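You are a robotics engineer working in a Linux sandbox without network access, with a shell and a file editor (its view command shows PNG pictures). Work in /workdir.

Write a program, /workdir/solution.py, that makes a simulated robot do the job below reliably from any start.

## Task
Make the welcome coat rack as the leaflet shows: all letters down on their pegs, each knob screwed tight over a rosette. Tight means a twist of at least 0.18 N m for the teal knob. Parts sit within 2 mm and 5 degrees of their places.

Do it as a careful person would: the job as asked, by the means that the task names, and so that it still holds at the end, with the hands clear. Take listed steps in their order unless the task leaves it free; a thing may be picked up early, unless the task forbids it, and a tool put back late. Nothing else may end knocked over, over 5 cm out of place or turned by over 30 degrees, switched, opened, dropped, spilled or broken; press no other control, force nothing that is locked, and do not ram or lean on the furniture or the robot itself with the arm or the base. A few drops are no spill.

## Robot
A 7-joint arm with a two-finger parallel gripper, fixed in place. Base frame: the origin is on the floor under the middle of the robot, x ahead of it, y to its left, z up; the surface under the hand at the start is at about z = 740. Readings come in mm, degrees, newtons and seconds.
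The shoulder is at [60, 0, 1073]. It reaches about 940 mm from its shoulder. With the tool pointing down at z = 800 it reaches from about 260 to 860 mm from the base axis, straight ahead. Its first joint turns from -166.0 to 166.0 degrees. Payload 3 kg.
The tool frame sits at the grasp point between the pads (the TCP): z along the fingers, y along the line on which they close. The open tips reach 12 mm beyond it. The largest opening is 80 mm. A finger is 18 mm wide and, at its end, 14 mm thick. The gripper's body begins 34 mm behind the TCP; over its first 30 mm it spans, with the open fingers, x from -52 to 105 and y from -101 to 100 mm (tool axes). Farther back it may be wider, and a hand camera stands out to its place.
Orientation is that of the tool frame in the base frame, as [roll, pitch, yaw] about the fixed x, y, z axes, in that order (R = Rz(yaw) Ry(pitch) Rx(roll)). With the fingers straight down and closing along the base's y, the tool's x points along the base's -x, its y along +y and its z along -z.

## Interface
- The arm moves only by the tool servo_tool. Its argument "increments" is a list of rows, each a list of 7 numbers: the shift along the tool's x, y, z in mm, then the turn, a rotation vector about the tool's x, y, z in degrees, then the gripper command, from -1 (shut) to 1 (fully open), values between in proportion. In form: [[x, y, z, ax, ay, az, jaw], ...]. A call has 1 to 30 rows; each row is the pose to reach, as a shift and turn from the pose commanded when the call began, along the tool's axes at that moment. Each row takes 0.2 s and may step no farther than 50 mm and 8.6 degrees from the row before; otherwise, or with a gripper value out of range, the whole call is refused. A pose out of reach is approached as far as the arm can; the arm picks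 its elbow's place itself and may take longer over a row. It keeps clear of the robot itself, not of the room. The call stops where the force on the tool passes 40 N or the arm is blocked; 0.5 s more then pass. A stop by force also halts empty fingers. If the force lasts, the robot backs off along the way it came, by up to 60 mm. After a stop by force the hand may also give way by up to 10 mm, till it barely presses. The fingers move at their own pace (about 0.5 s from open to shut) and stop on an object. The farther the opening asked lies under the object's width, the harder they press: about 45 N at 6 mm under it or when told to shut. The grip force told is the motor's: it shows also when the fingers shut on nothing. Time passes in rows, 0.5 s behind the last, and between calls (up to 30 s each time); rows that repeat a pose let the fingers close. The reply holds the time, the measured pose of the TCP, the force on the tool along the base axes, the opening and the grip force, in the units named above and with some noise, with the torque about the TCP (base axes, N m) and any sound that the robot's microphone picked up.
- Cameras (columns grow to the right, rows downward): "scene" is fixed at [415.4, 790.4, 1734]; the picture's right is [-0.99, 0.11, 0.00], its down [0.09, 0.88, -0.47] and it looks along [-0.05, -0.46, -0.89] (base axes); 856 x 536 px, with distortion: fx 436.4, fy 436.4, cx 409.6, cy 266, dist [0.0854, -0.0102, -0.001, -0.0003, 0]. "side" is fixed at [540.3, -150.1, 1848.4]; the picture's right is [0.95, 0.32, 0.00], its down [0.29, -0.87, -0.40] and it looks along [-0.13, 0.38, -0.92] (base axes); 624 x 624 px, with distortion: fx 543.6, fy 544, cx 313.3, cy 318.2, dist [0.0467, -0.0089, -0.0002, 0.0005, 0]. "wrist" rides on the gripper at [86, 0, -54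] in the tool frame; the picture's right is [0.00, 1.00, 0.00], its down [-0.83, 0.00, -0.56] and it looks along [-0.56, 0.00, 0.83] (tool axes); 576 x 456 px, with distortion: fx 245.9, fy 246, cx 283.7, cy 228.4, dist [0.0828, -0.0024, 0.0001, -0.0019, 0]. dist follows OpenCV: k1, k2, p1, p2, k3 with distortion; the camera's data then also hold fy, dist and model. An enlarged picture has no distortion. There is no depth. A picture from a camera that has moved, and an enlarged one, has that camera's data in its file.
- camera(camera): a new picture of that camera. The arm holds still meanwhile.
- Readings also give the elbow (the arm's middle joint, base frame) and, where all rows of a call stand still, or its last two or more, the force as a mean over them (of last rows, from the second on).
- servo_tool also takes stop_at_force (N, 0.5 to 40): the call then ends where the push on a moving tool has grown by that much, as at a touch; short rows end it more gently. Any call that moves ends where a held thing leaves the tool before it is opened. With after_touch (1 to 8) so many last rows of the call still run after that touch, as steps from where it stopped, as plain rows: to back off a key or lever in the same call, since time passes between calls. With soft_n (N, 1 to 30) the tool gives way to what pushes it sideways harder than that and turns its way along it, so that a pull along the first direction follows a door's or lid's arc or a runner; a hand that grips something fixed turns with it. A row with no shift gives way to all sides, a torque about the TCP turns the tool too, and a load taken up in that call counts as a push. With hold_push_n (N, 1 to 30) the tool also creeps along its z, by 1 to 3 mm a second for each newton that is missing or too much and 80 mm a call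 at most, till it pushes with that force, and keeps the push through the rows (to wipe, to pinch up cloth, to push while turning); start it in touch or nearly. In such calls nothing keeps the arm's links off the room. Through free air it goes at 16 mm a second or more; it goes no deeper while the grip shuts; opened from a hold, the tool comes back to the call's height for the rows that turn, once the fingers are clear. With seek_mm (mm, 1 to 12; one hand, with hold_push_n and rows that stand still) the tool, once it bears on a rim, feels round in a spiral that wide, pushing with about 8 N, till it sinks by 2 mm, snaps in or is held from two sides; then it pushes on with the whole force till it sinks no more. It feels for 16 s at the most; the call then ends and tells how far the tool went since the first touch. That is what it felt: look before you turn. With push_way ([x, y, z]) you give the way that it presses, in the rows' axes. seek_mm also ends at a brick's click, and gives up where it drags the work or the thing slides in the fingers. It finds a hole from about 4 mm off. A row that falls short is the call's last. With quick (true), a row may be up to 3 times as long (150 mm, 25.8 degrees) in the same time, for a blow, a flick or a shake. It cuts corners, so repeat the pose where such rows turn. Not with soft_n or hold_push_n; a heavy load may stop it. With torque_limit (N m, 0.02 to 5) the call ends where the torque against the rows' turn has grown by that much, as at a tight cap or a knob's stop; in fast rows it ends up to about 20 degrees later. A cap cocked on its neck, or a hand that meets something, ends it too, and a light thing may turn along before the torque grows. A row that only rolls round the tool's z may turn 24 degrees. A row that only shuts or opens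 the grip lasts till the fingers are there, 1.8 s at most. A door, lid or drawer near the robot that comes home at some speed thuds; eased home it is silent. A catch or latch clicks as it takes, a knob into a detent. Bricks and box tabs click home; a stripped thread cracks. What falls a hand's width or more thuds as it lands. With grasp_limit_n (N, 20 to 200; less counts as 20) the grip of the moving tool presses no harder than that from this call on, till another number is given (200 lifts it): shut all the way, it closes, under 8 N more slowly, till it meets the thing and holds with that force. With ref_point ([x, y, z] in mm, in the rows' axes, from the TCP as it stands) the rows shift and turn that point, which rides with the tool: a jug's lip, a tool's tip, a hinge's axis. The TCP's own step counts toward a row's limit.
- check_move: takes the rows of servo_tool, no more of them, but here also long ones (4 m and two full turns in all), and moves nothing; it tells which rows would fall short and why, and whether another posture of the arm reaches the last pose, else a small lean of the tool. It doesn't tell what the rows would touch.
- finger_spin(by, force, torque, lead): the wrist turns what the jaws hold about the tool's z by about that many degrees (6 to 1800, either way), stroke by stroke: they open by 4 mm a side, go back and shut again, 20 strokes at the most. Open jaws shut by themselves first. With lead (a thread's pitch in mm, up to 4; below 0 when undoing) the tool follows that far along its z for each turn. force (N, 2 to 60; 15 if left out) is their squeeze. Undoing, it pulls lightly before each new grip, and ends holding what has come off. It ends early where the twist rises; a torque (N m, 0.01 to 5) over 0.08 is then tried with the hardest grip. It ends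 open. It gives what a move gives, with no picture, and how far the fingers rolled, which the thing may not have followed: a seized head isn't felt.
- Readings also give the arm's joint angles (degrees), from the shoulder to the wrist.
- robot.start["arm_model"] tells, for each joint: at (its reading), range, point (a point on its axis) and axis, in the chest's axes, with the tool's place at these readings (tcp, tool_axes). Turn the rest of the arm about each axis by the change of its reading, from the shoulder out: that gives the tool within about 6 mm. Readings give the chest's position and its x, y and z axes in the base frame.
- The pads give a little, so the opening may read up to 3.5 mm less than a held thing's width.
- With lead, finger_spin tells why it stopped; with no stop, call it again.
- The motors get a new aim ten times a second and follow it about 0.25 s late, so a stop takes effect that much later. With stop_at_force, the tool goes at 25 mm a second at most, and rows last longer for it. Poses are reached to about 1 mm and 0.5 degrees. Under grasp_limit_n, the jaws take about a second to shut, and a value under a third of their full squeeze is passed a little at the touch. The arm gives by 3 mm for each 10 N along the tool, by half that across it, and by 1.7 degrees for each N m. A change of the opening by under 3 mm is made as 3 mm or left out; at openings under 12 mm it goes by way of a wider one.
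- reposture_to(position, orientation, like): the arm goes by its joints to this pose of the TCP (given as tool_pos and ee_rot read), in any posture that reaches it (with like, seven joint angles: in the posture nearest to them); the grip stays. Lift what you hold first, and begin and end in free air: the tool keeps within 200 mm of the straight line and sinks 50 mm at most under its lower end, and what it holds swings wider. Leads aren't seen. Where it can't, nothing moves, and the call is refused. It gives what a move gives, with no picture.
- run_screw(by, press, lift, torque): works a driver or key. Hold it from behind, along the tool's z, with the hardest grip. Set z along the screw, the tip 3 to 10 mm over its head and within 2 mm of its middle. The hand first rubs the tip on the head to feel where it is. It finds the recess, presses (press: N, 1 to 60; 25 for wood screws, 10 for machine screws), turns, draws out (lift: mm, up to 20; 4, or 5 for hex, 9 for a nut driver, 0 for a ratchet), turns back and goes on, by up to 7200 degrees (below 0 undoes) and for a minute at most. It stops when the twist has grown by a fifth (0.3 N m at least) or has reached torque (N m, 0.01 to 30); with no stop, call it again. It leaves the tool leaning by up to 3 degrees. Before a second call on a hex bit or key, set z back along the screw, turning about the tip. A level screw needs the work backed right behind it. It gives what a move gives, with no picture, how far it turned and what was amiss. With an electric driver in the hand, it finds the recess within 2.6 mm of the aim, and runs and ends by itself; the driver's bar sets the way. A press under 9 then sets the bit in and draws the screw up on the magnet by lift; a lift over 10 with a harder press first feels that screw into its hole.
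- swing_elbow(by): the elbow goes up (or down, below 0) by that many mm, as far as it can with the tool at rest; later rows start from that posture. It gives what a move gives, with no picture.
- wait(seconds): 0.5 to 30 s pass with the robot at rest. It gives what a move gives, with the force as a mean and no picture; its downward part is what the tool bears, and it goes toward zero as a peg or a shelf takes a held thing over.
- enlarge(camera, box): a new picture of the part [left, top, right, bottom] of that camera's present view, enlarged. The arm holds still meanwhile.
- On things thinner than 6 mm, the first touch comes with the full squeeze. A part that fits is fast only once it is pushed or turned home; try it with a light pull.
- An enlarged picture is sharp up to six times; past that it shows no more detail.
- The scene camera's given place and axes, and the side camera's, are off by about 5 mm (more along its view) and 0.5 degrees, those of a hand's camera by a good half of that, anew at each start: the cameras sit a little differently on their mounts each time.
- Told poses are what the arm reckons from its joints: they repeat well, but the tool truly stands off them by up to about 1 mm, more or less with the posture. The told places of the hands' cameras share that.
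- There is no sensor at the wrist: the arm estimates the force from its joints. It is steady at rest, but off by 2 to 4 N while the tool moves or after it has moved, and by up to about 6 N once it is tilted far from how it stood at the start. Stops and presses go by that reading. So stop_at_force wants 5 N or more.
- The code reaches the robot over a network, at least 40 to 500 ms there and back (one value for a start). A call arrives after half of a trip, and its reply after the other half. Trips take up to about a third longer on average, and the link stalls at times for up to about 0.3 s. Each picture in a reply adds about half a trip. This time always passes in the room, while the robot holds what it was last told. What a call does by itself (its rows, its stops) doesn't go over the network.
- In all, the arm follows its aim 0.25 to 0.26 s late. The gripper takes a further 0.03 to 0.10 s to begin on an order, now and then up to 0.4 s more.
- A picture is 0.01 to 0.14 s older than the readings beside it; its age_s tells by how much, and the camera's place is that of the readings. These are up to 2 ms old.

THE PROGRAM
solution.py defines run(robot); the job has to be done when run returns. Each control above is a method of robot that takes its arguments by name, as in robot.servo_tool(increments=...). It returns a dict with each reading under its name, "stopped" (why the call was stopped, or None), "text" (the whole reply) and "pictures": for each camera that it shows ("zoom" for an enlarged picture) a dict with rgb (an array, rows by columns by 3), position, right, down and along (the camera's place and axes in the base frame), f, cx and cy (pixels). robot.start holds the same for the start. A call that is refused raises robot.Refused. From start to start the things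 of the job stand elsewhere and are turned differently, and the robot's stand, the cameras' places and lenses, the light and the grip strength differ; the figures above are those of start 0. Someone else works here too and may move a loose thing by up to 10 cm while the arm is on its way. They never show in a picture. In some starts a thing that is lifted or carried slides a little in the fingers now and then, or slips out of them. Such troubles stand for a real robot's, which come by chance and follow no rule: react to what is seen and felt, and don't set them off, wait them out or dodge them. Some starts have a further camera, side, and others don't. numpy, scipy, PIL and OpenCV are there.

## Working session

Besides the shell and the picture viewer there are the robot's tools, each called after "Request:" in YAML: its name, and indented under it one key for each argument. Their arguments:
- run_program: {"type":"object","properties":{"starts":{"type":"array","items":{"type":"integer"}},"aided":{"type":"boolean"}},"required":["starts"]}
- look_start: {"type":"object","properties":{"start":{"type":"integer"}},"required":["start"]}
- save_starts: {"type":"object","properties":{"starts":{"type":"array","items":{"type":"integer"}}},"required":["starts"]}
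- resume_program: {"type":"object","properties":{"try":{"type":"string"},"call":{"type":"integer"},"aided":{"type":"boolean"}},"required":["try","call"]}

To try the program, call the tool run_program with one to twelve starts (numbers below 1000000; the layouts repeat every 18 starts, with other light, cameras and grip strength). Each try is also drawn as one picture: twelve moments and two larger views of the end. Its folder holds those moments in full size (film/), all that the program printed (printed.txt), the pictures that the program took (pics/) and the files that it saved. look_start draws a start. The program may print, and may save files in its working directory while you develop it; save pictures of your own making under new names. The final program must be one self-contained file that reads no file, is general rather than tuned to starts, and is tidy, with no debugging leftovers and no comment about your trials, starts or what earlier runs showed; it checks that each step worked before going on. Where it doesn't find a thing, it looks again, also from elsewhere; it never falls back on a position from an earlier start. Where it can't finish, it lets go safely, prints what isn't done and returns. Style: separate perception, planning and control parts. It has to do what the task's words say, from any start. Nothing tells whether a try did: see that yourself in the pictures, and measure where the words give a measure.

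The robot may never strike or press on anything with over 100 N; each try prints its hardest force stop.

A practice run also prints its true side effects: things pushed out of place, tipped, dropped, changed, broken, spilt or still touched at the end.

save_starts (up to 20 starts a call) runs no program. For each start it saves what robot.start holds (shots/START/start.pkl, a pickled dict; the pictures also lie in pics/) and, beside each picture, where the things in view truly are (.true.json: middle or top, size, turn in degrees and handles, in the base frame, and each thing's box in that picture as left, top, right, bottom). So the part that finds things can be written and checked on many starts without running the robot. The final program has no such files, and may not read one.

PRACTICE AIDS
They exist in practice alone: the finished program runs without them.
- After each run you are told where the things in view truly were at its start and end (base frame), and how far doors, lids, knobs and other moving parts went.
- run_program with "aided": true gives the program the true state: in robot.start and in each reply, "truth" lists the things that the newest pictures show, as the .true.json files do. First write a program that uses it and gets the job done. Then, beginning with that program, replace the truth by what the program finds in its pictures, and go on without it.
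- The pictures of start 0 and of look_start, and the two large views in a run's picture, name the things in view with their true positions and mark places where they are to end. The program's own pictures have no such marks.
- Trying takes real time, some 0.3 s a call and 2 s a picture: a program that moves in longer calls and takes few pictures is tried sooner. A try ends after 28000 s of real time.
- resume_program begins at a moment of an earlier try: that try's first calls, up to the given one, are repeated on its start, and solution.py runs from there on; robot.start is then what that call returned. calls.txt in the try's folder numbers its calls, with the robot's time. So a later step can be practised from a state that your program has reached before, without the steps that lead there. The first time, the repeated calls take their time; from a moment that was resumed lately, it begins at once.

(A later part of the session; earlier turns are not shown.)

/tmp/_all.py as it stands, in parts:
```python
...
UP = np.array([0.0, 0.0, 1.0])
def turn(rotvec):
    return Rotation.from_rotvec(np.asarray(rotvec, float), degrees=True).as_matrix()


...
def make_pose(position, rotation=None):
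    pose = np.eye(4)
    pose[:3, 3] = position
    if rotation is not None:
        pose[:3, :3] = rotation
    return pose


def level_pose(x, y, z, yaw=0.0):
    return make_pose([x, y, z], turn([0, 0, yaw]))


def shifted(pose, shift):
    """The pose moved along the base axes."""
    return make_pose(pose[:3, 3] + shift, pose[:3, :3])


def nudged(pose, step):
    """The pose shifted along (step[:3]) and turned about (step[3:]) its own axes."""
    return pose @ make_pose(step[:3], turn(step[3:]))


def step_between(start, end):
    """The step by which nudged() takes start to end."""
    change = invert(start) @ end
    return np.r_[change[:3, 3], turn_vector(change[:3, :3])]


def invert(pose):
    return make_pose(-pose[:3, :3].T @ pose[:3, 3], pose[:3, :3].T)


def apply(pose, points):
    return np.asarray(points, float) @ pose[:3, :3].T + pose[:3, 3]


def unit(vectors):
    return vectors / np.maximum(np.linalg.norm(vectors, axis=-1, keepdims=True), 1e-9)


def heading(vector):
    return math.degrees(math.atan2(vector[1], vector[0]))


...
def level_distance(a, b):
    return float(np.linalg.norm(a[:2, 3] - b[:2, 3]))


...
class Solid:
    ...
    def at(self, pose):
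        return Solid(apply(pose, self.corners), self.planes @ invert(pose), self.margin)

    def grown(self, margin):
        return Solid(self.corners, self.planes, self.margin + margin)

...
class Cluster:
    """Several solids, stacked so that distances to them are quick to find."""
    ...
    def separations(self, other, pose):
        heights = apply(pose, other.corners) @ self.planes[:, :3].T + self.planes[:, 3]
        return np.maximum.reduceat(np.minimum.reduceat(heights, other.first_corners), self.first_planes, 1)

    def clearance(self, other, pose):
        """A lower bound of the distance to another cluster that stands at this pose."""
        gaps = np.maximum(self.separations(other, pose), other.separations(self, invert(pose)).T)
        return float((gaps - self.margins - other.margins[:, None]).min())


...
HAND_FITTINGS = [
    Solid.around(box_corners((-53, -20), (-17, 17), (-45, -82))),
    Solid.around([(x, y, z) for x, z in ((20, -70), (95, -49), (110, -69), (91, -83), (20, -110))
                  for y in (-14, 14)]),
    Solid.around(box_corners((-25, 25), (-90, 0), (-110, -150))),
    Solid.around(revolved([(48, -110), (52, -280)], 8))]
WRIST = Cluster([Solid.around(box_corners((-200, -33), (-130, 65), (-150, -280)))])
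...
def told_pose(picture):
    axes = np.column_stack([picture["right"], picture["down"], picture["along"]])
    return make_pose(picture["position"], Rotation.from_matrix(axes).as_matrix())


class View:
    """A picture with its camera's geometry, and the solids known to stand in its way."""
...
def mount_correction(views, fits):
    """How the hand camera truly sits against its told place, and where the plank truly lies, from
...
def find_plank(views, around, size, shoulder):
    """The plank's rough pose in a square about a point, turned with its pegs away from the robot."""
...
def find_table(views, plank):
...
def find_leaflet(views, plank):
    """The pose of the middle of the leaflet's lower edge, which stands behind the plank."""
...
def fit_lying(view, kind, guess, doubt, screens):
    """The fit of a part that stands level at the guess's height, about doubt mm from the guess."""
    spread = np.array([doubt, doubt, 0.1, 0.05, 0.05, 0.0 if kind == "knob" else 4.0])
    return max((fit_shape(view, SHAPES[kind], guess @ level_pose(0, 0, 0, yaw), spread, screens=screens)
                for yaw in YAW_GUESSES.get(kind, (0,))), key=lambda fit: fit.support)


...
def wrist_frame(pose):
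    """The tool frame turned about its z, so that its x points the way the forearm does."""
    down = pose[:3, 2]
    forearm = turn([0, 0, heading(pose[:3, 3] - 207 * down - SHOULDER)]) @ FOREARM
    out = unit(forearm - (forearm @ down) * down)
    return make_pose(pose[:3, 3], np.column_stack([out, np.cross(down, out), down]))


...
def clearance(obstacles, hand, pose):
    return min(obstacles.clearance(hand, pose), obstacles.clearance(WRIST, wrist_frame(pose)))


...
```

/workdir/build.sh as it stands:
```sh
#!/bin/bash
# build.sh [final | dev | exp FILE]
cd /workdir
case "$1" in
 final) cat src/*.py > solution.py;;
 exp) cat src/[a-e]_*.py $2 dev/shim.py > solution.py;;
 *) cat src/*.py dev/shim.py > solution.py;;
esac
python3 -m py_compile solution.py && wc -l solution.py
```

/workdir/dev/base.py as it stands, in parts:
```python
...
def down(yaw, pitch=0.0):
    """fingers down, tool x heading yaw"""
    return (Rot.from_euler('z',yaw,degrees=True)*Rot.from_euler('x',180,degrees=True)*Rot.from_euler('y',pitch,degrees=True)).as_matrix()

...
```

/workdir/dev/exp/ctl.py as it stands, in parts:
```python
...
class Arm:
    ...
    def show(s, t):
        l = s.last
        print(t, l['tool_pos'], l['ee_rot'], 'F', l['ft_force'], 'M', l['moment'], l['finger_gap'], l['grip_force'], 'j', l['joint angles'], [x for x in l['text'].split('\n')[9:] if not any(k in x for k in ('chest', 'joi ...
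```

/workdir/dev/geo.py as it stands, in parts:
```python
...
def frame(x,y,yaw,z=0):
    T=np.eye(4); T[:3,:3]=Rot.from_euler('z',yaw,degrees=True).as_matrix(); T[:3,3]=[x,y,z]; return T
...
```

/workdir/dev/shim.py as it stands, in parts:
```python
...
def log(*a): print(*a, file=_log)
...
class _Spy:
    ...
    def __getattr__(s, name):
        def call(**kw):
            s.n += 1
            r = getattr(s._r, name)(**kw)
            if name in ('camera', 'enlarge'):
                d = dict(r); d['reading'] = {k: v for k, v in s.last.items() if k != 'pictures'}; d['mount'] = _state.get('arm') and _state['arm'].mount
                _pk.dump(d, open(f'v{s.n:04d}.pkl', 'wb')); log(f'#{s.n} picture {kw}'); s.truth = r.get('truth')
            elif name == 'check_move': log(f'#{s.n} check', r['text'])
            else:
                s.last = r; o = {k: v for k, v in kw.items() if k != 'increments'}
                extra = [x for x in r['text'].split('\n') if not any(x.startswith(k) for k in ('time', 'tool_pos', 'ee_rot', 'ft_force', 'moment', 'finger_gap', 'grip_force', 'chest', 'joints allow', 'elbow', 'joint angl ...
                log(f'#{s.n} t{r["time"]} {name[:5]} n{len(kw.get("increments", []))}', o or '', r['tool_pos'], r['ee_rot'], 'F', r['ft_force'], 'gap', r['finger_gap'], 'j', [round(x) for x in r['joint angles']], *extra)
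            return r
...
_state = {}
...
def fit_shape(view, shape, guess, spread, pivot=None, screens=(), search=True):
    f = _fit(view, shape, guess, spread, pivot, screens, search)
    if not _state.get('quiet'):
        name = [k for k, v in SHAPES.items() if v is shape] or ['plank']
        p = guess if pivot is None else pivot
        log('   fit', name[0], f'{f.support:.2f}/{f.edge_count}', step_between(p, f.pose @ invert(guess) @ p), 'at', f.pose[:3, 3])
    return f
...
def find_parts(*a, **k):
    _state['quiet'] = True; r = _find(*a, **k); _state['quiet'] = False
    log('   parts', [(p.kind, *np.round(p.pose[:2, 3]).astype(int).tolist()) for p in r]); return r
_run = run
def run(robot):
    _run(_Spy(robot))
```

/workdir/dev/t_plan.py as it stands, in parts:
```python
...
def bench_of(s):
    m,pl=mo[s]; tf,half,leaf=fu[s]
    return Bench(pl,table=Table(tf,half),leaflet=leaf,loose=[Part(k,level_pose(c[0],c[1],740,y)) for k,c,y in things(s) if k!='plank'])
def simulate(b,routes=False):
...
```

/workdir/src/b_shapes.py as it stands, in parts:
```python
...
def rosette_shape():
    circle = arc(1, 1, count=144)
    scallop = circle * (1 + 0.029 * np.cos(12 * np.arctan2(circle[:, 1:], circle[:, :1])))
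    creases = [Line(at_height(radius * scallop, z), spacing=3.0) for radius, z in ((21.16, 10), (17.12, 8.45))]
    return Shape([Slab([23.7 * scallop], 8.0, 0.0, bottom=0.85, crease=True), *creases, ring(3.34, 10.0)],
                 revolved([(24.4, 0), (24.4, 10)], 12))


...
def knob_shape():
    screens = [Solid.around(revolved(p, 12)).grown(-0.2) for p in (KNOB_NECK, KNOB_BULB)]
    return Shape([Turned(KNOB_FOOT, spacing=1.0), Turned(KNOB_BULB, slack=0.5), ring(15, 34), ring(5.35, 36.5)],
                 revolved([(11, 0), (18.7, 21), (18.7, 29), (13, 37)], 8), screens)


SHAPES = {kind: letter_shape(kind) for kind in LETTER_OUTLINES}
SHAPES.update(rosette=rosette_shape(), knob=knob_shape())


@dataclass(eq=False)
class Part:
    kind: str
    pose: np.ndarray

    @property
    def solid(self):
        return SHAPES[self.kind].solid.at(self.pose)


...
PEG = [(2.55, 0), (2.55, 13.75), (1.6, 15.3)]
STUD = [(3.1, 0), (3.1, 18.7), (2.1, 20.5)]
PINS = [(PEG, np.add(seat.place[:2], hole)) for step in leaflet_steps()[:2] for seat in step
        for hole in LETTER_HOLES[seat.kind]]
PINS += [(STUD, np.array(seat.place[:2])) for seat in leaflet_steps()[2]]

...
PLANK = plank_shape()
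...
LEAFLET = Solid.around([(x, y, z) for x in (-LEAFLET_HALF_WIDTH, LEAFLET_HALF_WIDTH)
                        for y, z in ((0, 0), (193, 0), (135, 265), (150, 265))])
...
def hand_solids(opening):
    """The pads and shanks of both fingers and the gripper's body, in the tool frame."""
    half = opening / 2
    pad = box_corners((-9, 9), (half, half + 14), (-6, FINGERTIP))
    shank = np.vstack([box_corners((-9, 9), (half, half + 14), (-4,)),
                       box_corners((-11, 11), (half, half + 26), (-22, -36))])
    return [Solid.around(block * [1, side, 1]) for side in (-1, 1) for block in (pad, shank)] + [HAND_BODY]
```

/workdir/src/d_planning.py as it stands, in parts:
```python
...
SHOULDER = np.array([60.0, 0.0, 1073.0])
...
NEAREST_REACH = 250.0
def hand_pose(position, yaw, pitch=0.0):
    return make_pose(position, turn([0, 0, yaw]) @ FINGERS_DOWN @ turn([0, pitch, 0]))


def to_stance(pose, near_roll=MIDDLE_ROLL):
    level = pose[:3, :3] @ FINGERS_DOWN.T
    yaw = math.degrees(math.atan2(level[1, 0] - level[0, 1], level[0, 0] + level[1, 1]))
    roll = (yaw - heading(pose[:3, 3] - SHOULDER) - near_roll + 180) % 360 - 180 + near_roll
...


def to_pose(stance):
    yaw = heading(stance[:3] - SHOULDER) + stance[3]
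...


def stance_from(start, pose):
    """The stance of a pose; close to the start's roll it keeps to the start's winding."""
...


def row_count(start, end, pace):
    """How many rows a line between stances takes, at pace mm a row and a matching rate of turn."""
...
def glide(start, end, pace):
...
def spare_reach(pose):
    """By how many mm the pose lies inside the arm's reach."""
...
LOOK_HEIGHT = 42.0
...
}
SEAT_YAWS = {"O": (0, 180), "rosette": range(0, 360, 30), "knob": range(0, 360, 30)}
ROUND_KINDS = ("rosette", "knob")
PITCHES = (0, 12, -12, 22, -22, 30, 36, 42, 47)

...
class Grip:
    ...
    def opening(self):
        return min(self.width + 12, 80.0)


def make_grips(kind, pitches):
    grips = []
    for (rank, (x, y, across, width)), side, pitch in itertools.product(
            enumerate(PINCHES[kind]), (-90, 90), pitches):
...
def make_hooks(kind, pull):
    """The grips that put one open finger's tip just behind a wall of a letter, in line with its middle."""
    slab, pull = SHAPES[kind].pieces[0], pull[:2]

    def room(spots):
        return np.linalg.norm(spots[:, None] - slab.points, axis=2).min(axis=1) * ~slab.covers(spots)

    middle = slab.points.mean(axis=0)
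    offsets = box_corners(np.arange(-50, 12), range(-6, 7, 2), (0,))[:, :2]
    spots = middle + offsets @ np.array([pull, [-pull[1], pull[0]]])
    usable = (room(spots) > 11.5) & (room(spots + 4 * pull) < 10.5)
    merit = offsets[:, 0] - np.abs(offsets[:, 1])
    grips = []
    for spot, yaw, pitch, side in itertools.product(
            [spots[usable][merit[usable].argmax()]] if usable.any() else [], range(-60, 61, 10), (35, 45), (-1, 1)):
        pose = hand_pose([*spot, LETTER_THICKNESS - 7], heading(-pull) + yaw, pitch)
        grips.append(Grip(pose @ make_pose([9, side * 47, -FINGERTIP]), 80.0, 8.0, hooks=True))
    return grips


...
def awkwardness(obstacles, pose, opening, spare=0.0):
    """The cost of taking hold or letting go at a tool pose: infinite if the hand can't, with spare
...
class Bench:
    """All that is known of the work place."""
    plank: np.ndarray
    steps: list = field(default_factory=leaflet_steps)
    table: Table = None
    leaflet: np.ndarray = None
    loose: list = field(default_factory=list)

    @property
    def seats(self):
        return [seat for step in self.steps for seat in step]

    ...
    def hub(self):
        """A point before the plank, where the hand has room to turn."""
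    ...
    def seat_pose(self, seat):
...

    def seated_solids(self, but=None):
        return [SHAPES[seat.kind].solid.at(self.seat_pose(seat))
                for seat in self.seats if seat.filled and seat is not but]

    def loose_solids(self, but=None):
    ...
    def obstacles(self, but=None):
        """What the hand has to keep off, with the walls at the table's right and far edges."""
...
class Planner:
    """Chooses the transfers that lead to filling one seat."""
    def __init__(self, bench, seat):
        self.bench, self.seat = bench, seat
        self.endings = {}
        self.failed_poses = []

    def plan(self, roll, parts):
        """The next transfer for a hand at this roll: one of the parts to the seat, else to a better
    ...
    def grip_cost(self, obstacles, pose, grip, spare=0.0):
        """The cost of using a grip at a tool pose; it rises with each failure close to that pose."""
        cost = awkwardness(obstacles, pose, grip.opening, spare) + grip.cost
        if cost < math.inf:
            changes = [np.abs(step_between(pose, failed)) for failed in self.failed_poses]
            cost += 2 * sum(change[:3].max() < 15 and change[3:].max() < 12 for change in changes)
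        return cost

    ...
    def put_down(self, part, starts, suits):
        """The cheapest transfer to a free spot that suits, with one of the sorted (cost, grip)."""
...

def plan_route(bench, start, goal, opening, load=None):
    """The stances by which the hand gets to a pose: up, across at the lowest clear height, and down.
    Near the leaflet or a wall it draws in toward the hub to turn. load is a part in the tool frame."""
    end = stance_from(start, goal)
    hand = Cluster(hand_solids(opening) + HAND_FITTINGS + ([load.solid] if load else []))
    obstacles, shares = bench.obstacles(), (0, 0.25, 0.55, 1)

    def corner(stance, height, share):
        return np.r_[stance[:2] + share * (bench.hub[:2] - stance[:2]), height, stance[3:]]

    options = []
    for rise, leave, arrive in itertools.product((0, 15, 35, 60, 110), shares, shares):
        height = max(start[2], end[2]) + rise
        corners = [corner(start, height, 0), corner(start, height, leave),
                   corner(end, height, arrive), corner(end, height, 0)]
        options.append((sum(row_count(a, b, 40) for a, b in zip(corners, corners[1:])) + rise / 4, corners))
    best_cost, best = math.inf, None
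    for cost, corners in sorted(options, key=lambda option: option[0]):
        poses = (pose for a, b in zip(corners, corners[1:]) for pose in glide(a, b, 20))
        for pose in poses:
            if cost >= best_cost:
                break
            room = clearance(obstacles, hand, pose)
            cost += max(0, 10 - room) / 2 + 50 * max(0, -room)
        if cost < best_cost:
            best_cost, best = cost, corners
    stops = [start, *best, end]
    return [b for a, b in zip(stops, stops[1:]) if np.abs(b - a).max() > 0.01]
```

```bash
cd /workdir && cat > src/e_control.py <<'EOF'


# ======================================================================================
# Control: the arm, the fingers and the hand camera
# ======================================================================================

class Setback(Exception):
    """A step did not work."""


class Arm:
    """The robot, moved by poses in the base frame. load is the part it holds, in the tool frame."""

    def __init__(self, robot):
        self.robot = robot
        self.opening = 80.0
        self.load = None
        self.note(robot.start)
        self.mount = invert(self.pose) @ told_pose(robot.start["pictures"]["wrist"])

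    def note(self, reply):
        """Keeps a reply's readings and returns why its call stopped, if it did."""
        self.pose = make_pose(reply["tool_pos"], Rotation.from_euler("xyz", reply["ee_rot"], True).as_matrix())
        joints = reply["joint angles"]
        self.stance = to_stance(self.pose, 180 - joints[6] - joints[4] * math.cos(math.radians(joints[5])))
        self.gap = reply["finger_gap"]
        return reply["stopped"]

    def order(self, control, **arguments):
        try:
            return self.note(control(**arguments))
        except self.robot.Refused as refusal:
            raise Setback(f"the robot refused a move: {refusal}") from refusal

    def follow(self, poses, **options):
        for first in range(0, len(poses), 30):
            rows = [[*step_between(self.pose, pose).tolist(), self.opening / 40 - 1]
                    for pose in poses[first:first + 30]]
            stopped = self.order(self.robot.servo_tool, increments=rows, **options)
            if stopped:
                return stopped
        return None

    def move_through(self, stances, pace=40.0):
        """Goes through free air from stance to stance, coming to rest at each."""
        for stance in stances:
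            goal = to_pose(stance)
            stopped = self.follow(glide(self.stance, stance, pace) + [goal])
            miss = np.abs(step_between(self.pose, goal))
            if stopped or miss[:3].max() > 4 or miss[3:].max() > 3:
                raise Setback(stopped or "the arm fell short of a pose")

    def move(self, pose, pace=40.0):
        self.move_through([stance_from(self.stance, pose)], pace)

    def rise(self, height):
        self.move(shifted(self.pose, height * UP), 12.0)

    def settle(self, pose):
        """Reaches a pose closely; a small step away and back overcomes the joints' friction."""
        self.move(pose, 8.0)
        for _ in range(3):
            if level_distance(self.pose, pose) < 0.3:
                break
            self.follow([shifted(pose, 2 * UP), pose, pose])

    def feel_toward(self, pose, pace, force):
        """Goes toward a pose till it gets there or feels that force."""
        self.follow(glide(self.stance, stance_from(self.stance, pose), pace) + [pose], stop_at_force=force)

    def height_over(self, pose):
        return self.pose[2, 3] - pose[2, 3]

    def set_opening(self, opening):
        self.opening = opening
        self.follow([self.pose] * 3)

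    def spin(self, angle, twist):
        """Turns a knob clockwise, stroke by stroke; tells whether it resisted with that twist."""
        stopped = self.order(self.robot.finger_spin, by=angle, lead=THREAD_PITCH, torque=twist)
        self.opening, self.load = self.gap, None
        if stopped and "twist" not in stopped:
            raise Setback(stopped)
        return bool(stopped)

    def look(self, camera="wrist"):
        picture = self.robot.camera(camera=camera)["pictures"][camera]
        screens = [solid.grown(1.5).at(self.pose) for solid in hand_solids(self.gap)]
        return View(picture, self.pose @ self.mount if camera == "wrist" else None, screens)
EOF
python3 - <<'EOF'
import re
p='/workdir/src/b_shapes.py'; s=open(p).read()
s=s.replace("STUD = [(3.1, 0), (3.1, 18.7), (2.1, 20.5)]\n","STUD = [(3.1, 0), (3.1, 18.7), (2.1, 20.5)]\nTHREAD_PITCH = 1.0\nTHREAD_LENGTH = 6.1\n")
open(p,'w').write(s)
EOF
cat > src/f_job.py <<'EOF'


# ======================================================================================
# The job
# ======================================================================================

SURVEY_HEIGHT = 1045.0
LEAST_SUPPORT = 0.55

# Places in the plank's frame from which the hand camera looks at the table: a round, and a second one.
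TABLE_VIEWPOINTS = [[(-300, -120), (-300, 70), (-20, 50), (240, 50), (240, -120)],
                    [(300, -40), (120, -150), (-160, -150), (-380, -30), (-200, 150)]]
# The same for the plank, as x, y, z, yaw and pitch of the hand.
PLANK_VIEWPOINTS = [(0, -20, 178, -90, 10), (0, -45, 88, -90, 28), (-110, -20, 98, 0, 0), (110, -20, 98, 180, 0)]


class Scout:
    """Looks at the work place and keeps the bench up to date."""

    def __init__(self, arm):
        self.arm = arm
        self.bench = Bench()

    def look_down(self, point):
        """A view from high over a point, or from as near to it as the arm gets."""
        outward = heading(point - SHOULDER)
        pose = hand_pose([*point[:2], SURVEY_HEIGHT], outward + 180)
        while spare_reach(pose) < 25:
            far = level_distance(pose, make_pose(SHOULDER)) > 2 * NEAREST_REACH
            pose = shifted(pose, turn([0, 0, outward]) @ [-10 if far else 10, 0, 0])
        self.arm.move(pose)
        view = self.arm.look()
        if self.arm.load:
            view.screens.append(self.arm.load.solid.at(self.arm.pose).grown(3))
        return view

    def locate_plank(self):
        """Finds the plank, and returns the view that shows it."""
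        start = self.arm.pose[:3, 3]
        for bearing in (0, 30, -30):
            if bearing or self.bench.plank is None:
                aside = SHOULDER + 380 * turn([0, 0, heading(start - SHOULDER) + bearing])[:, 0]
                rough = find_plank([self.look_down(aside), self.arm.look("scene")], start, 1700, SHOULDER)
            else:
                rough = self.bench.plank
            if rough is None:
                continue
            view = self.look_down(apply(rough, [-20, -130, 0]))
            rough = find_plank([view], rough[:3, 3], 900, SHOULDER)
            if rough is not None and self.refit_plank(view, rough, 5.0):
                return view
        raise Setback("the plank can't be found")

    def refit_plank(self, view, guess, doubt, screens=()):
        """Fits the plank about doubt mm from the guess; tells whether it is there."""
        spread = np.array([doubt, doubt, 1.5, 0.2, 0.2, doubt / 5])
        fit = fit_shape(view, PLANK, guess, spread, screens=[*screens, *self.bench.seated_solids(guess)])
        if fit.support > LEAST_SUPPORT:
            self.bench.plank = fit.pose
        return fit.support > LEAST_SUPPORT

    def plank_views(self):
        for x, y, z, yaw, pitch in PLANK_VIEWPOINTS:
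            self.arm.move(self.bench.plank @ hand_pose([x, y, z], yaw, pitch))
            yield self.arm.look()

    def calibrate(self):
        """Finds how the camera sits on the hand, from how the plank looks from several sides."""
        self.locate_plank()
        views = list(self.plank_views())
        fits = [fit_shape(view, PLANK, self.bench.plank, np.array([3, 3, 2, 0.3, 0.3, 0.6])) for view in views]
        if min(fit.support for fit in fits) < LEAST_SUPPORT:
            raise Setback("the plank is not where it was")
        correction, self.bench.plank = mount_correction(views, fits)
        self.arm.mount = nudged(self.arm.mount, correction)

    def survey(self):
        """Finds the plank, the table, the leaflet and the parts that are still to be fitted."""
        bench, views = self.bench, [self.locate_plank()]
        wanted = [seat.kind for seat in bench.seats if not seat.filled]
        if self.arm.load:
            wanted.remove(self.arm.load.kind)
        for viewpoints in TABLE_VIEWPOINTS:
            views += [self.look_down(apply(bench.plank, [x, y, 0])) for x, y in viewpoints]
            bench.table = bench.table or find_table(views, bench.plank)
            bench.leaflet = find_leaflet(views, bench.plank)
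            if bench.leaflet is not None:
                screens = [LEAFLET.at(bench.leaflet).grown(8), PLANK.solid.at(bench.plank), *bench.seated_solids()]
                bench.loose = find_parts(views, bench.table, screens, wanted)
                if len(bench.loose) == len(wanted):
                    return
        if bench.leaflet is None:
            raise Setback("the leaflet can't be found")

    def sight(self, part):
        """Finds a loose part exactly, from close by."""
        bench = self.bench
        screens = [LEAFLET.at(bench.leaflet), PLANK.solid.at(bench.plank), *bench.loose_solids(but=part)]
        fit = fit_lying(self.arm.look(), part.kind, part.pose, 3.0, screens)
        if fit.support < LEAST_SUPPORT:
            raise Setback(f"the {part.kind} is not where it was")
        part.pose = nearest_twin(part.kind, fit.pose, part.pose)

    def sight_load(self, view):
        """Finds how the load sits in the fingers."""
        load, tool = self.arm.load, self.arm.pose
        for slip in (1, 3):
            fit = fit_shape(view, SHAPES[load.kind], tool @ load.pose, slip * np.array([2, 0.5, 2, 0.5, 4, 0.5]), tool)
            if fit.support > LEAST_SUPPORT:
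                load.pose = invert(tool) @ fit.pose
                return
        raise Setback(f"the {load.kind} has slipped in the fingers")

    def align(self):
        """Finds both the load and the plank under it in one picture."""
        view = self.arm.look()
        self.sight_load(view)
        if not self.refit_plank(view, self.bench.plank, 2.0, [self.arm.load.solid.at(self.arm.pose).grown(2)]):
            raise Setback("the plank is not where it was")

    def is_seated(self, seat, goal, view):
        """Whether the view shows the seat's part at its goal, a pose in the plank's frame."""
        plank = self.bench.plank
        screens = [solid for solid in self.bench.seated_solids(but=seat) if solid.corners[:, 2].max() > 775]
        fit = fit_shape(view, SHAPES[seat.kind], plank @ goal, np.array([1, 1, 1.5, 0.5, 0.5, 0.5]), screens=screens)
        miss = step_between(plank @ goal, fit.pose)
        return fit.support > LEAST_SUPPORT and np.linalg.norm(miss[:3]) < 2 and np.abs(miss[3:]).max() < 5


TOUCH = 10.0
PUSH = 25.0
TIGHT_TWISTS = (0.26, 0.26, 0.26, 0.26, 0.26, 0.21)


class Job:
    """Fills the seats one after the other."""

    def __init__(self, robot):
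        self.arm = Arm(robot)
        self.scout = Scout(self.arm)
        self.bench = self.scout.bench
        self.grip = None

    def assemble(self):
        self.prepare()
        for seat in self.bench.seats:
            self.fill(seat)

    def prepare(self):
        for tries_left in (2, 1, 0):
            try:
                self.arm.rise(SURVEY_HEIGHT - self.arm.pose[2, 3])
                self.scout.calibrate()
                self.scout.survey()
                return
            except Setback:
                if not tries_left:
                    raise

    def fill(self, seat):
        planner, setback = Planner(self.bench, seat), None
        for _ in range(14):
            try:
                if setback:
                    self.recover(planner)
                    setback = None
                transfer = self.approach(planner)
                planner.tried_poses.append(transfer.pick_pose)
                self.carry_out(transfer)
            except Setback as trouble:
                setback = trouble
            if seat.filled:
                return
        raise setback or Setback(f"the {seat.kind} stays out of reach")

    def recover(self, planner):
        """Backs off, looks at everything anew, and lays down what is still in the hand."""
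        self.climb()
        self.scout.survey()
        if self.arm.load:
            part = Part(self.arm.load.kind, self.arm.pose @ self.arm.load.pose)
            transfer = planner.put_down(part, [(0.0, self.grip)], lambda goal: True)
            if transfer is None:
                raise Setback("there is no free spot on the table")
            self.lay_down(transfer)

    def climb(self):
        """Goes up to where the hand is clear of everything."""
        arm = self.arm
        if arm.load and not self.grip.fits(arm.gap):
            arm.load = None
        if not arm.load and arm.opening == 0:
            arm.set_opening(self.grip.opening)
        if arm.pose[2, 3] < SURVEY_HEIGHT - 5:
            arm.rise(min(LOOK_HEIGHT, SURVEY_HEIGHT - arm.pose[2, 3]))
            over_hub = hand_pose([*self.bench.hub[:2], 900], heading(self.bench.hub - SHOULDER) + 180)
            self.travel(over_hub, arm.opening)
            arm.move(shifted(over_hub, (SURVEY_HEIGHT - 900) * UP))

    def travel(self, pose, opening):
        arm = self.arm
        arm.opening = opening
        arm.move_through(plan_route(self.bench, arm.stance, pose, self.grip.width if arm.load else opening, arm.load))

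    def approach(self, planner):
        """Brings the open hand over the next part to move, and returns the transfer for it."""
        for _ in range(4):
            parts = [part for part in self.bench.loose if part.kind == planner.seat.kind]
            transfer = planner.plan(self.arm.stance[3], parts)
            if transfer is None:
                raise Setback(f"no {planner.seat.kind} is within reach")
            planned = transfer.pick_pose
            self.travel(shifted(planned, LOOK_HEIGHT * UP), transfer.grip.opening)
            self.scout.sight(transfer.part)
            cost = awkwardness(self.bench.obstacles(but=transfer.part), transfer.pick_pose, transfer.grip.opening, -0.7)
            if cost < math.inf and np.abs(step_between(planned, transfer.pick_pose)).max() < 10:
                return transfer
        raise Setback(f"the {planner.seat.kind} can't be made out")

    def carry_out(self, transfer):
        self.grip = transfer.grip
        self.reach_down(transfer.pick_pose)
        if transfer.grip.hooks:
            self.draw_nearer(transfer)
            return
        self.take(transfer.part)
        if transfer.seat:
            self.seat_load(transfer.seat, invert(self.bench.plank) @ transfer.goal)
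        else:
            self.lay_down(transfer)

    def reach_down(self, pose):
        self.arm.move(shifted(pose, 30 * UP), 12.0)
        self.arm.feel_toward(pose, 4.0, TOUCH)
        if self.arm.height_over(pose) > 2:
            raise Setback("the fingers met something on their way down")

    def draw_nearer(self, transfer):
        arm, start = self.arm, self.arm.pose
        arm.feel_toward(transfer.goal @ transfer.grip.pose, 4.0, TOUCH)
        stroke = arm.pose[:3, 3] - start[:3, 3]
        transfer.part.pose = shifted(transfer.part.pose, stroke * [1, 1, 0])
        arm.move(shifted(arm.pose, -3 * unit(stroke)), 4.0)
        arm.rise(LOOK_HEIGHT)

    def take(self, part):
        arm = self.arm
        arm.set_opening(0)
        self.check_grip(part.kind)
        self.bench.loose.remove(part)
        arm.load = Part(part.kind, invert(arm.pose) @ part.pose)
        arm.rise(LOOK_HEIGHT)
        self.check_grip(part.kind)

    def check_grip(self, kind):
        if not self.grip.fits(self.arm.gap):
            raise Setback(f"the fingers have no proper hold of the {kind}")

    def let_go(self):
        self.arm.set_opening(self.grip.opening)
        self.arm.load = None

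    def lay_down(self, transfer):
        arm, kind = self.arm, self.arm.load.kind
        self.travel(shifted(transfer.goal @ self.grip.pose, LOOK_HEIGHT * UP), 0)
        self.check_grip(kind)
        self.scout.sight_load(arm.look())
        target = transfer.goal @ invert(arm.load.pose)
        arm.move(shifted(target, LOOK_HEIGHT * UP), 12.0)
        arm.feel_toward(shifted(target, 4 * UP), 4.0, TOUCH)
        if arm.height_over(target) < 6:
            arm.feel_toward(shifted(target, -2 * UP), 1.2, TOUCH)
        if arm.height_over(target) > 4:
            raise Setback(f"the {kind} met something on its way down")
        self.bench.loose.append(Part(kind, transfer.goal))
        self.let_go()
        arm.rise(LOOK_HEIGHT)

    def seat_load(self, seat, goal):
        """Puts the load on its pins; goal is its pose there, in the plank's frame."""
        arm = self.arm
        self.thread_on(seat, goal)
        if seat.kind == "knob":
            self.screw_tight(seat)
        self.let_go()
        arm.rise(LOOK_HEIGHT)
        view = arm.look()
        self.scout.refit_plank(view, self.bench.plank, 2.0, [SHAPES[seat.kind].solid.at(self.bench.plank @ goal)])
        seat.filled = self.scout.is_seated(seat, goal, view)
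        if not seat.filled:
            raise Setback(f"the {seat.kind} is not down in its place")

    def thread_on(self, seat, goal):
        """Lowers the load over its pins as far as it goes without turning."""
        arm, bench = self.arm, self.bench
        tips = (STUD if seat.kind in ROUND_KINDS else PEG)[-1][1] - seat.place[2]
        rest = THREAD_LENGTH if seat.kind == "knob" else 0.0
        hover = tips + (20 if seat.kind in ROUND_KINDS else 8)
        for _ in range(4):
            self.travel(shifted(bench.plank @ goal @ invert(arm.load.pose), hover * UP), 0)
            self.check_grip(seat.kind)
            self.scout.align()
            target = bench.plank @ goal @ invert(arm.load.pose)
            if awkwardness(bench.obstacles(), shifted(target, (rest + 1) * UP), self.grip.opening, -2) == math.inf:
                raise Setback(f"the {seat.kind} has slipped in the fingers")
            arm.settle(shifted(target, (tips + 2.5) * UP))
            arm.feel_toward(shifted(target, (rest - 6) * UP), 1.2, TOUCH)
            if rest + 1.2 < arm.height_over(target) < tips - 3:
                arm.feel_toward(shifted(target, (rest - 10) * UP), 1.2, PUSH)
            self.check_grip(seat.kind)
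            if arm.height_over(target) < rest + 1.5:
                return
            arm.rise(hover - arm.height_over(target))
        raise Setback(f"the {seat.kind} does not go on")

    def screw_tight(self, seat):
        arm = self.arm
        for twist in TIGHT_TWISTS:
            if arm.spin(720, twist) and arm.spin(90, twist):
                return
            axis = self.bench.seat_pose(seat)[:2, 3]
            arm.settle(hand_pose([*axis, arm.pose[2, 3]], heading(arm.pose[:3, 0])))
        raise Setback("the knob does not get tight")

    def withdraw(self):
        """Lets go of what the hand still holds, at a safe place, and takes the hand clear."""
        if self.bench.leaflet is not None:
            self.climb()


def run(robot):
    job = Job(robot)
    try:
        job.assemble()
    except Setback as setback:
        print(f"Stopped: {setback}.")
    job.withdraw()
    missing = [seat.kind for seat in job.bench.seats if not seat.filled]
    print("Not fitted: " + ", ".join(missing) if missing else "The coat rack is finished.")
EOF
python3 - <<'EOF'
p='/workdir/src/d_planning.py'; s=open(p).read()
s=s.replace('''        return min(self.width + 12, 80.0)
''','''        return min(self.width + 12, 80.0)

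    def fits(self, gap):
        """Whether shut fingers that read this gap hold the part as meant."""
        return -4.5 < gap - self.width < 2.5
''')
s=s.replace("    plank: np.ndarray\n","    plank: np.ndarray = None\n")
s=s.replace('''    def seated_solids(self, but=None):
        return [SHAPES[seat.kind].solid.at(self.seat_pose(seat))
''','''    def seated_solids(self, plank=None, but=None):
        plank = self.plank if plank is None else plank
        return [SHAPES[seat.kind].solid.at(plank @ make_pose(seat.place))
''')
s=s.replace("failed_poses","tried_poses").replace("step_between(pose, failed)) for failed in","step_between(pose, tried)) for tried in").replace("it rises with each failure close to that pose","it rises with each earlier try close to that pose")
s=s.replace("80.0, 8.0, hooks=True","80.0, 14.0, hooks=True")
s=s.replace('''SEAT_YAWS = {"O": (0, 180), "rosette": range(0, 360, 30), "knob": range(0, 360, 30)}\n''','')
s=s.replace('''ROUND_KINDS = ("rosette", "knob")\n''','')
s=s.replace("SEAT_YAWS","TWIN_YAWS")
open(p,'w').write(s)
p='/workdir/src/b_shapes.py'; s=open(p).read()
s=s.replace('''SHAPES.update(rosette=rosette_shape(), knob=knob_shape())
''','''SHAPES.update(rosette=rosette_shape(), knob=knob_shape())
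ROUND_KINDS = ("rosette", "knob")
TWIN_YAWS = {"O": (0, 180), "rosette": range(0, 360, 30), "knob": range(0, 360, 30)}


def nearest_twin(kind, pose, other):
    """Of the poses in which a part looks the same as in this one, the nearest to the other."""
    twins = [pose @ level_pose(0, 0, 0, yaw) for yaw in TWIN_YAWS.get(kind, (0,))]
    return max(twins, key=lambda twin: twin[:3, 0] @ other[:3, 0])
''')
open(p,'w').write(s)
p='/workdir/dev/shim.py'; s=open(p).read()
s=s.replace("_run = run\n",'''def _traced(cls, name, show=lambda *a: ''):
    inner = getattr(cls, name)
    def outer(self, *a, **k):
        log(f'>> {name}', show(*a))
        try: return inner(self, *a, **k)
        except Setback as e:
            if not getattr(e, 'seen', 0):
                e.seen = 1; log('!! SETBACK', e); print(f'#{_state["arm"].robot.n} {name}: {str(e)[:70]}')
            raise
    setattr(cls, name, outer)
def _tr(t):
    a, b = to_stance(t.pick_pose), to_stance(t.goal @ t.grip.pose)
    return f'{t.part.kind} {"seat" if t.seat else "HOOK" if t.grip.hooks else "RELOC"} cost {t.cost:.1f} from {a.round(0)} to {b.round(0)} width {t.grip.width}'
if 'Job' in globals():
    _traced(Job, 'fill', lambda s: f'{s.kind} {s.place}'); _traced(Job, 'carry_out', _tr)
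    for _n in ('approach', 'recover', 'prepare', 'thread_on', 'screw_tight', 'lay_down', 'withdraw'): _traced(Job, _n)
_run = run
''')
s=s.replace("d['mount'] =","d['load'] = _state.get('arm') and _state['arm'].load and (_state['arm'].load.kind, _state['arm'].load.pose); d['mount'] =")
open(p,'w').write(s)
EOF
./build.sh dev; cd dev; python3 t_plan.py 2 5 10 11 13
```

```text
1616 solution.py
2 4s W2 E3 <LHOOK p45 r46>48 R862>837 d40 c16> <L p-22 r209>208 R866>777 d90 c9> L2 C3 O4 <M p-12 r192>192 R831>771 d60 c5> M3 E3 r3 r2 r2 k0 [route -0 n4] [route -6 n4] k0 k0 worst -6
5 5s W3 E3 L4 C3 <O p30 r329>332 R854>779 d90 c9> O2 [route -3 n4] <M p-12 r185>184 R824>793 d35 c3> M2 E3 r2 r2 [route -4 n4] [route -2 n3] r5 k0 k0 k0 worst -4
10 5s W3 E3 L3 <C p12 r328>330 R867>815 d60 c4> C2 <O p42 r291>289 R863>810 d60 c10> [route -1 n4] [route 2 n3] O4 M4 E3 r3 r2 r2 k0 k0 k0 worst -1
11 5s W4 E3 L5 C3 O3 M3 E4 r2 r2 r2 k0 k0 <k p42 r74>73 R786>754 d35 c6> [route -1 n5] k3 worst -1
13 5s [route 3 n3] <W p30 r308>338 R834>737 d90 c8> [route -2 n3] W5 E3 L5 <C p22 r302>303 R816>781 d35 c4> C2 O3 M3 E4 r2 r2 [route 2 n4] [route 3 n2] <r p36 r76>78 R842>792 d60 c9> r3 k0 k0 k0 worst -2
```

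```bash
cd /workdir/dev && cat > t_route.py <<'EOF'
from t_plan import *
import t_plan
_pr=t_plan.plan_route
def pr(b,a,g,opening,load=None):
    r=_pr(b,a,g,opening,load); hand=Cluster(hand_solids(opening)+HAND_FITTINGS+([load.solid] if load else [])); ob=b.obstacles()
    rows=[(clearance(ob,hand,p),i,p) for i,(u,v) in enumerate(zip([a]+r,r)) for p in glide(u,v,10)]
    c,i,p=min(rows,key=lambda x:x[0]); sr=min(spare_reach(x[2]) for x in rows)
    if c<3 or sr<0:
        n=len(ob.margins); names=['plank','leaflet']+['pin']*17+['x']*(n-21)+['wallR','wallB']
        out=[]
        for nm,cl,P in (('hand',hand,p),('wrist',WRIST,wrist_frame(p))):
            gaps=np.maximum(ob.separations(cl,P),cl.separations(ob,invert(P)).T)-ob.margins-cl.margins[:,None]
            h,o=np.unravel_index(gaps.argmin(),gaps.shape); out.append(f'{nm}{h}-{names[o]} {gaps.min():.0f}')
        print('   leg',i,'of',len(r),out,'reach %.0f'%sr,'at',to_stance(p).round(0),'\n      ',*[x.round(0) for x in [a]+r])
    return r
t_plan.plan_route=pr
for s in map(int,sys.argv[1:]):
    print(s); simulate(bench_of(s),True)
EOF
python3 t_route.py 2 5 10 11 13
```

```text
2
   leg 1 of 2 ['hand0-x 27', 'wrist0-x 89'] reach -61 at [304. 811. 799. 209.   0.  22.] 
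       [247. 800. 806.  48.   0. -45.] [304. 811. 806. 209.   0.  22.] [304. 811. 799. 209.   0.  22.]
   leg 2 of 4 ['hand4-leaflet -0', 'wrist0-wallR 107'] reach 63 at [703. 217. 857. 152.  -0.   0.] 
       [236. 454. 842. 175.  -0.  -0.] [236. 454. 857. 175.  -0.  -0.] [655. 230. 857. 152.  -0.   0.] [770. 199. 857. 152.  -0.   0.] [770. 199. 810. 152.  -0.   0.]
   leg 1 of 4 ['hand4-leaflet -6', 'wrist0-wallR 107'] reach 64 at [703. 217. 845. 152.  -0.   0.] 
       [770. 199. 810. 152.  -0.   0.] [770. 199. 845. 152.  -0.   0.] [655. 230. 845. 152.  -0.   0.] [336. 350. 845. 172.  -0.  -0.] [336. 350. 830. 172.  -0.  -0.]
5
   leg 2 of 4 ['hand4-leaflet -3', 'wrist0-leaflet 122'] reach 40 at [384. 683. 929. 185.   0.  12.] 
       [500. 363. 819. 276.  -0.  -0.] [500. 363. 929. 276.  -0.  -0.] [383. 627. 929. 185.  -0.  12.] [384. 729. 929. 185.  -0.  12.] [384. 729. 798. 185.  -0.  12.]
   leg 2 of 4 ['hand4-leaflet -4', 'wrist0-wallR 103'] reach 28 at [750. 263. 929. 260.  -0.  -0.] 
       [406. 348. 819. 166.   0.  -0.] [406. 348. 929. 166.   0.  -0.] [685. 273. 929. 260.  -0.  -0.] [787. 257. 929. 260.  -0.  -0.] [787. 257. 797. 260.  -0.  -0.]
   leg 1 of 3 ['hand4-leaflet -2', 'wrist0-wallR 87'] reach 29 at [767. 256. 927. 254.   0.  -0.] 
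       [787. 257. 797. 260.  -0.  -0.] [787. 257. 927. 260.  -0.  -0.] [510. 247. 927. 182.   0.  -0.] [510. 247. 817. 182.   0.  -0.]
10
   leg 1 of 4 ['hand4-leaflet -1', 'wrist0-x 93'] reach 46 at [756. 211. 815. 289.   0. -42.] 
       [776. 232. 800. 289.   0. -42.] [776. 232. 815. 289.   0. -42.] [612.  66. 815. 289.   0. -42.] [778. 229. 815.  89.   0.   0.] [778. 229. 797.  89.   0.   0.]
   leg 1 of 3 ['hand4-leaflet 2', 'wrist0-leaflet 150'] reach 46 at [716. 168. 807.  89.   0.   0.] 
       [778. 229. 797.  89.   0.   0.] [778. 229. 807.  89.   0.   0.] [613.  65. 807.  89.   0.   0.] [ 593. -125.  807.  103.    0.    0.]
11
   leg 3 of 5 ['hand5-leaflet -1', 'wrist0-leaflet 92'] reach 105 at [734. -80. 920. 262.   0.  -0.] 
       [748. -92. 808.  73.  -0. -42.] [748. -92. 920.  73.  -0. -42.] [588.   5. 920.  73.  -0. -42.] [676. -46. 920. 262.   0.  -0.] [750. -89. 920. 262.   0.  -0.] [750. -89. 810. 262.   0.  -0.]
13
   leg 1 of 3 ['hand4-leaflet -2', 'wrist0-leaflet 142'] reach 57 at [333. 626. 807. 247.   0.   0.] 
       [327. 694. 796. 247.   0.   0.] [327. 694. 807. 247.   0.   0.] [336. 597. 807. 247.   0.   0.] [339. 494. 807.  74.   0.  -0.]
   leg 3 of 4 ['hand4-leaflet 2', 'wrist0-wallR 57'] reach 23 at [766. 351. 899.  76.   0. -36.] 
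       [389. 336. 819. 164.   0.  -0.] [389. 336. 929. 164.   0.  -0.] [361. 309. 929. 164.   0.  -0.] [766. 351. 929.  76.   0. -36.] [766. 351. 800.  76.   0. -36.]
```

```bash
cd /workdir && python3 - <<'EOF'
p='/workdir/src/d_planning.py'; s=open(p).read()
i=s.index("def plan_route")
s=s[:i]+'''def retreats(bench, place):
    """The place itself, and those to which the hand might draw in from it to turn or to cross over."""
    ways = [unit(bench.hub[:2] - place), -bench.leaflet[:2, 1], unit(SHOULDER[:2] - place)]
    return [place] + [place + length * way for way in ways for length in (50, 130, 250)]


def plan_route(bench, start, goal, opening, load=None):
    """The stances by which the hand gets to a pose: up, across at the lowest clear height, and down.
    Near the leaflet or a wall it draws in to turn. load is a part in the tool frame."""
    end = stance_from(start, goal)
    hand = Cluster(hand_solids(opening) + HAND_FITTINGS + ([load.solid] if load else []))
    obstacles = bench.obstacles()

    @functools.lru_cache(maxsize=None)
    def risk(a, b):
        total = 0.0
        for pose in glide(np.array(a), np.array(b), 15) if a != b else []:
            room = clearance(obstacles, hand, pose)
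            total += max(0, 10 - room) / 2 + 50 * max(0, -room, -spare_reach(pose))
            if total > 500:
                break
        return total

    options = []
    for rise, leave, arrive in itertools.product(
            (0, 15, 35, 60, 110), retreats(bench, start[:2]), retreats(bench, end[:2])):
        height = max(start[2], end[2]) + rise
        stops = [start, np.r_[start[:2], height, start[3:]], np.r_[leave, height, start[3:]],
                 np.r_[arrive, height, end[3:]], np.r_[end[:2], height, end[3:]], end]
        options.append((sum(row_count(a, b, 40) for a, b in zip(stops, stops[1:])) + rise / 4, stops))
    best_cost, best = math.inf, None
    for cost, stops in sorted(options, key=lambda option: option[0]):
        for leg in (0, 4, 1, 3, 2):
            if cost < best_cost:
                cost += risk(tuple(stops[leg]), tuple(stops[leg + 1]))
        if cost < best_cost:
            best_cost, best = cost, stops
    return [b for a, b in zip(best, best[1:]) if np.abs(b - a).max() > 0.01]
'''
open(p,'w').write(s)
EOF
cd dev; time python3 t_route.py 2 5 10 11 13 17; python3 t_plan.py 0 2 3 4 5 6 7 8 9 > /tmp/a.txt & python3 t_plan.py 10 11 12 13 14 15 17; wait; cat /tmp/a.txt
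```

```text
2
5
10
11
13
   leg 2 of 4 ['hand4-leaflet 0', 'wrist0-wallR 58'] reach 23 at [738. 322. 854.  76.   0. -36.] 
       [389. 336. 819. 164.   0.  -0.] [389. 336. 854. 164.   0.  -0.] [677. 256. 854.  76.   0. -36.] [766. 351. 854.  76.   0. -36.] [766. 351. 800.  76.   0. -36.]
17
10 5s W3 E3 L3 <C p12 r328>330 R867>815 d60 c4> C2 <O p42 r291>289 R863>810 d60 c10> O4 M4 E3 r3 r2 r2 k0 k0 k0 worst 6
11 5s W4 E3 L5 C3 O3 M3 E4 r2 r2 r2 k0 k0 <k p42 r74>73 R786>754 d35 c6> k3 worst 6
12 6s <W p30 r362>332 R905>843 d60 c8> W3 E2 L2 C3 O3 M3 [route 1 n4] <E p22 r310>306 R850>779 d90 c9> E3 r3 r2 r2 k0 k1 <k p-12 r121>119 R733>705 d35 c2> k0 worst 1
13 5s [route 3 n3] <W p30 r308>338 R834>737 d90 c8> W5 E3 L5 <C p22 r302>303 R816>781 d35 c4> C2 O3 M3 E4 r2 r2 [route 0 n4] [route 3 n2] <r p36 r76>78 R842>792 d60 c9> r3 k0 k0 k0 worst 0
14 3s W3 E3 L2 C3 O3 M2 E4 r3 r2 r2 k0 k0 k0 worst 5
15 4s W4 E3 L3 <CHOOK p35 r307>306 R863>835 d30 c18> <C p-22 r202>193 R873>680 d220 c14> C3 O3 <M p-12 r153>122 R782>789 d0 c3> M3 E3 r2 r2 r2 k0 k0 k0 worst 9
17 4s W3 E4 L3 C4 O2 M3 E4 r2 r2 <r p42 r327>337 R920>669 d280 c15> r4 k0 k0 k1 worst 6
0 5s W3 E2 L5 C4 O2 <M p-22 r143>144 R852>793 d60 c5> M3 E3 r3 r2 r2 k0 <k p22 r320>319 R882>827 d60 c4> k1 <k p-22 r141>139 R875>822 d60 c4> k0 worst 9
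2 4s W2 E3 <LHOOK p45 r46>48 R862>837 d40 c16> <L p-22 r209>208 R866>777 d90 c9> L2 C3 O4 <M p-12 r192>192 R831>771 d60 c5> M3 E3 r3 r2 r2 k0 k0 k0 worst 9
3 5s <W p-22 r198>196 R847>791 d60 c6> W3 E2 L3 C5 O2 <M p-0 r147>154 R435>410 d60 c2> M4 E3 r2 r2 <r p-22 r162>162 R897>807 d90 c6> r2 k0 k0 <k p-22 r252>254 R842>812 d35 c4> k1 worst 9
4 5s W4 E2 L4 C3 <O p-22 r236>239 R826>778 d60 c4> O2 M3 E3 r2 r2 <r p-12 r206>205 R859>828 d35 c2> r2 k0 k0 <k p12 r327>325 R862>831 d35 c2> k1 worst 8
5 5s W3 E3 L4 C3 <O p30 r329>332 R854>779 d90 c9> O2 <M p-12 r185>184 R824>793 d35 c3> M2 E3 r2 r2 r5 k0 k0 k0 worst 6
6 5s W4 E3 L3 <C p22 r335>335 R834>775 d60 c4> C2 <O p-22 r194>192 R863>776 d90 c8> O2 M3 E3 r3 r2 r3 k0 k1 k2 worst 9
7 4s W3 E2 L3 C3 <O p30 r334>335 R864>775 d90 c9> O2 M4 E4 r2 r2 r2 k0 k0 k4 worst 6
8 4s W3 E3 <L p-12 r127>127 R794>760 d35 c3> L3 C3 <O p-12 r174>172 R838>784 d60 c8> O3 M4 <E p-0 r240>181 R690>701 d0 c3> E4 r2 r2 r2 k0 k0 k1 worst 8
9 4s W2 E2 L4 <C p36 r314>316 R877>796 d90 c13> C4 O2 M3 E4 r2 r2 <r p-12 r151>148 R871>820 d60 c4> r2 k0 k0 k0 worst 9
real	0m30.954s
user	0m30.748s
sys	0m0.115s
```

```bash
cd /workdir && ./build.sh dev
```

```text
1626 solution.py
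```

Request:
run_program:
  starts: [14,0]
  aided: true

```text
start 14: the program ran to its end; ended at 1024 s after 317 calls; force stops 0; side effects: none; picture: runs/011_start14/film.png
truly, at the start (base frame, mm): blue plank middle [530.0, 247.0, 761.0], turned -45.0 degrees; wooden w letter middle [336.0, 536.0, 748.0], turned 30.0 degrees; wooden e letter middle [302.0, 293.0, 748.0], turned -151.0 degrees; wooden l letter middle [409.0, 677.0, 748.0], turned -45.0 degrees; wooden c letter middle [477.0, 589.0, 748.0], turned 45.0 degrees; wooden o letter middle [180.0, 472.0, 748.0], turned -107.0 degrees; wooden m letter middle [217.0, 368.0, 748.0], turned 41.0 degrees; wooden e letter middle [301.0, 447.0, 748.0], turned -152.0 degrees; gilt rosette middle [561.0, 24.0, 745.0], turned -100.0 degrees; gilt rosette middle [791.0, 105.0, 745.0], turned 28.0 degrees; gilt rosette middle [604.0, 366.0, 745.0], turned -2.0 degrees; teal knob middle [670.0, -32.0, 758.0], turned 6.0 degrees; teal knob middle [696.0, -125.0, 758.0], turned 48.0 degrees; teal knob middle [722.0, 266.0, 758.0], turned -86.0 degrees
truly, at the end (base frame, mm): blue plank middle [529.0, 247.0, 761.0], turned -45.0 degrees; wooden w letter middle [436.0, 391.0, 770.0], turned -44.0 degrees; wooden e letter middle [482.0, 346.0, 770.0], turned -45.0 degrees; wooden l letter middle [516.0, 311.0, 770.0], turned -45.0 degrees; wooden c letter middle [553.0, 274.0, 770.0], turned -45.0 degrees; wooden o letter middle [595.0, 233.0, 770.0], turned 135.0 degrees; wooden m letter middle [642.0, 186.0, 770.0], turned -45.0 degrees; wooden e letter middle [685.0, 143.0, 770.0], turned -45.0 degrees; gilt rosette middle [604.0, 117.0, 767.0], turned -105.0 degrees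; gilt rosette middle [398.0, 321.0, 767.0], turned -45.0 degrees; gilt rosette middle [501.0, 218.0, 767.0], turned -15.0 degrees; teal knob middle [501.0, 219.0, 790.0], turned -3.0 degrees; teal knob middle [603.0, 116.0, 790.0], turned 66.0 degrees; teal knob middle [398.0, 321.0, 790.0], turned -64.0 degrees; coat rack leaflet middle [795.0, 401.0, 873.0], turned -45.0 degrees
#205 approach: the knob is not where it was
The coat rack is finished.

start 0: the program ran to its end; ended at 1068 s after 362 calls; force stops 0; side effects: none; picture: runs/011_start0/film.png
truly, at the start (base frame, mm): blue plank middle [539.0, 234.0, 761.0], turned -46.0 degrees; wooden w letter middle [303.0, 451.0, 748.0], turned -145.0 degrees; wooden e letter middle [268.0, 285.0, 748.0], turned -66.0 degrees; wooden l letter middle [145.0, 416.0, 748.0], turned 177.0 degrees; wooden c letter middle [487.0, 605.0, 748.0], turned -171.0 degrees; wooden o letter middle [190.0, 491.0, 748.0], turned -34.0 degrees; wooden m letter middle [467.0, 733.0, 748.0], turned -65.0 degrees; wooden e letter middle [313.0, 619.0, 748.0], turned -48.0 degrees; gilt rosette middle [573.0, 7.0, 745.0], turned -103.0 degrees; gilt rosette middle [804.0, 66.0, 745.0], turned 119.0 degrees; gilt rosette middle [632.0, -79.0, 745.0], turned 172.0 degrees; teal knob middle [883.0, 38.0, 758.0], turned 143.0 degrees; teal knob middle [695.0, -12.0, 758.0], turned -174.0 degrees; teal knob middle [876.0, -37.0, 758.0], turned 138.0 degrees; coat rack leaflet middle [735.0, 433.0, 873.0], turned -44.0 degrees
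truly, at the end (base frame, mm): blue plank middle [537.0, 233.0, 761.0], turned -46.0 degrees; wooden w letter middle [447.0, 379.0, 770.0], turned -46.0 degrees; wooden e letter middle [690.0, 125.0, 770.0], turned -46.0 degrees; wooden l letter middle [525.0, 297.0, 770.0], turned -46.0 degrees; wooden c letter middle [561.0, 259.0, 770.0], turned -46.0 degrees; wooden o letter middle [603.0, 217.0, 770.0], turned -46.0 degrees; wooden m letter middle [649.0, 168.0, 770.0], turned -47.0 degrees; wooden e letter middle [492.0, 332.0, 770.0], turned -46.0 degrees; gilt rosette middle [609.0, 100.0, 767.0], turned -106.0 degrees; gilt rosette middle [509.0, 205.0, 767.0], turned 134.0 degrees; gilt rosette middle [408.0, 309.0, 767.0], turned 134.0 degrees; teal knob middle [508.0, 205.0, 790.0], turned 11.0 degrees; teal knob middle [408.0, 310.0, 790.0], turned -151.0 degrees; teal knob middle [609.0, 100.0, 790.0], turned 178.0 degrees; coat rack leaflet middle [735.0, 433.0, 873.0], turned -44.0 degrees
The coat rack is finished.
```

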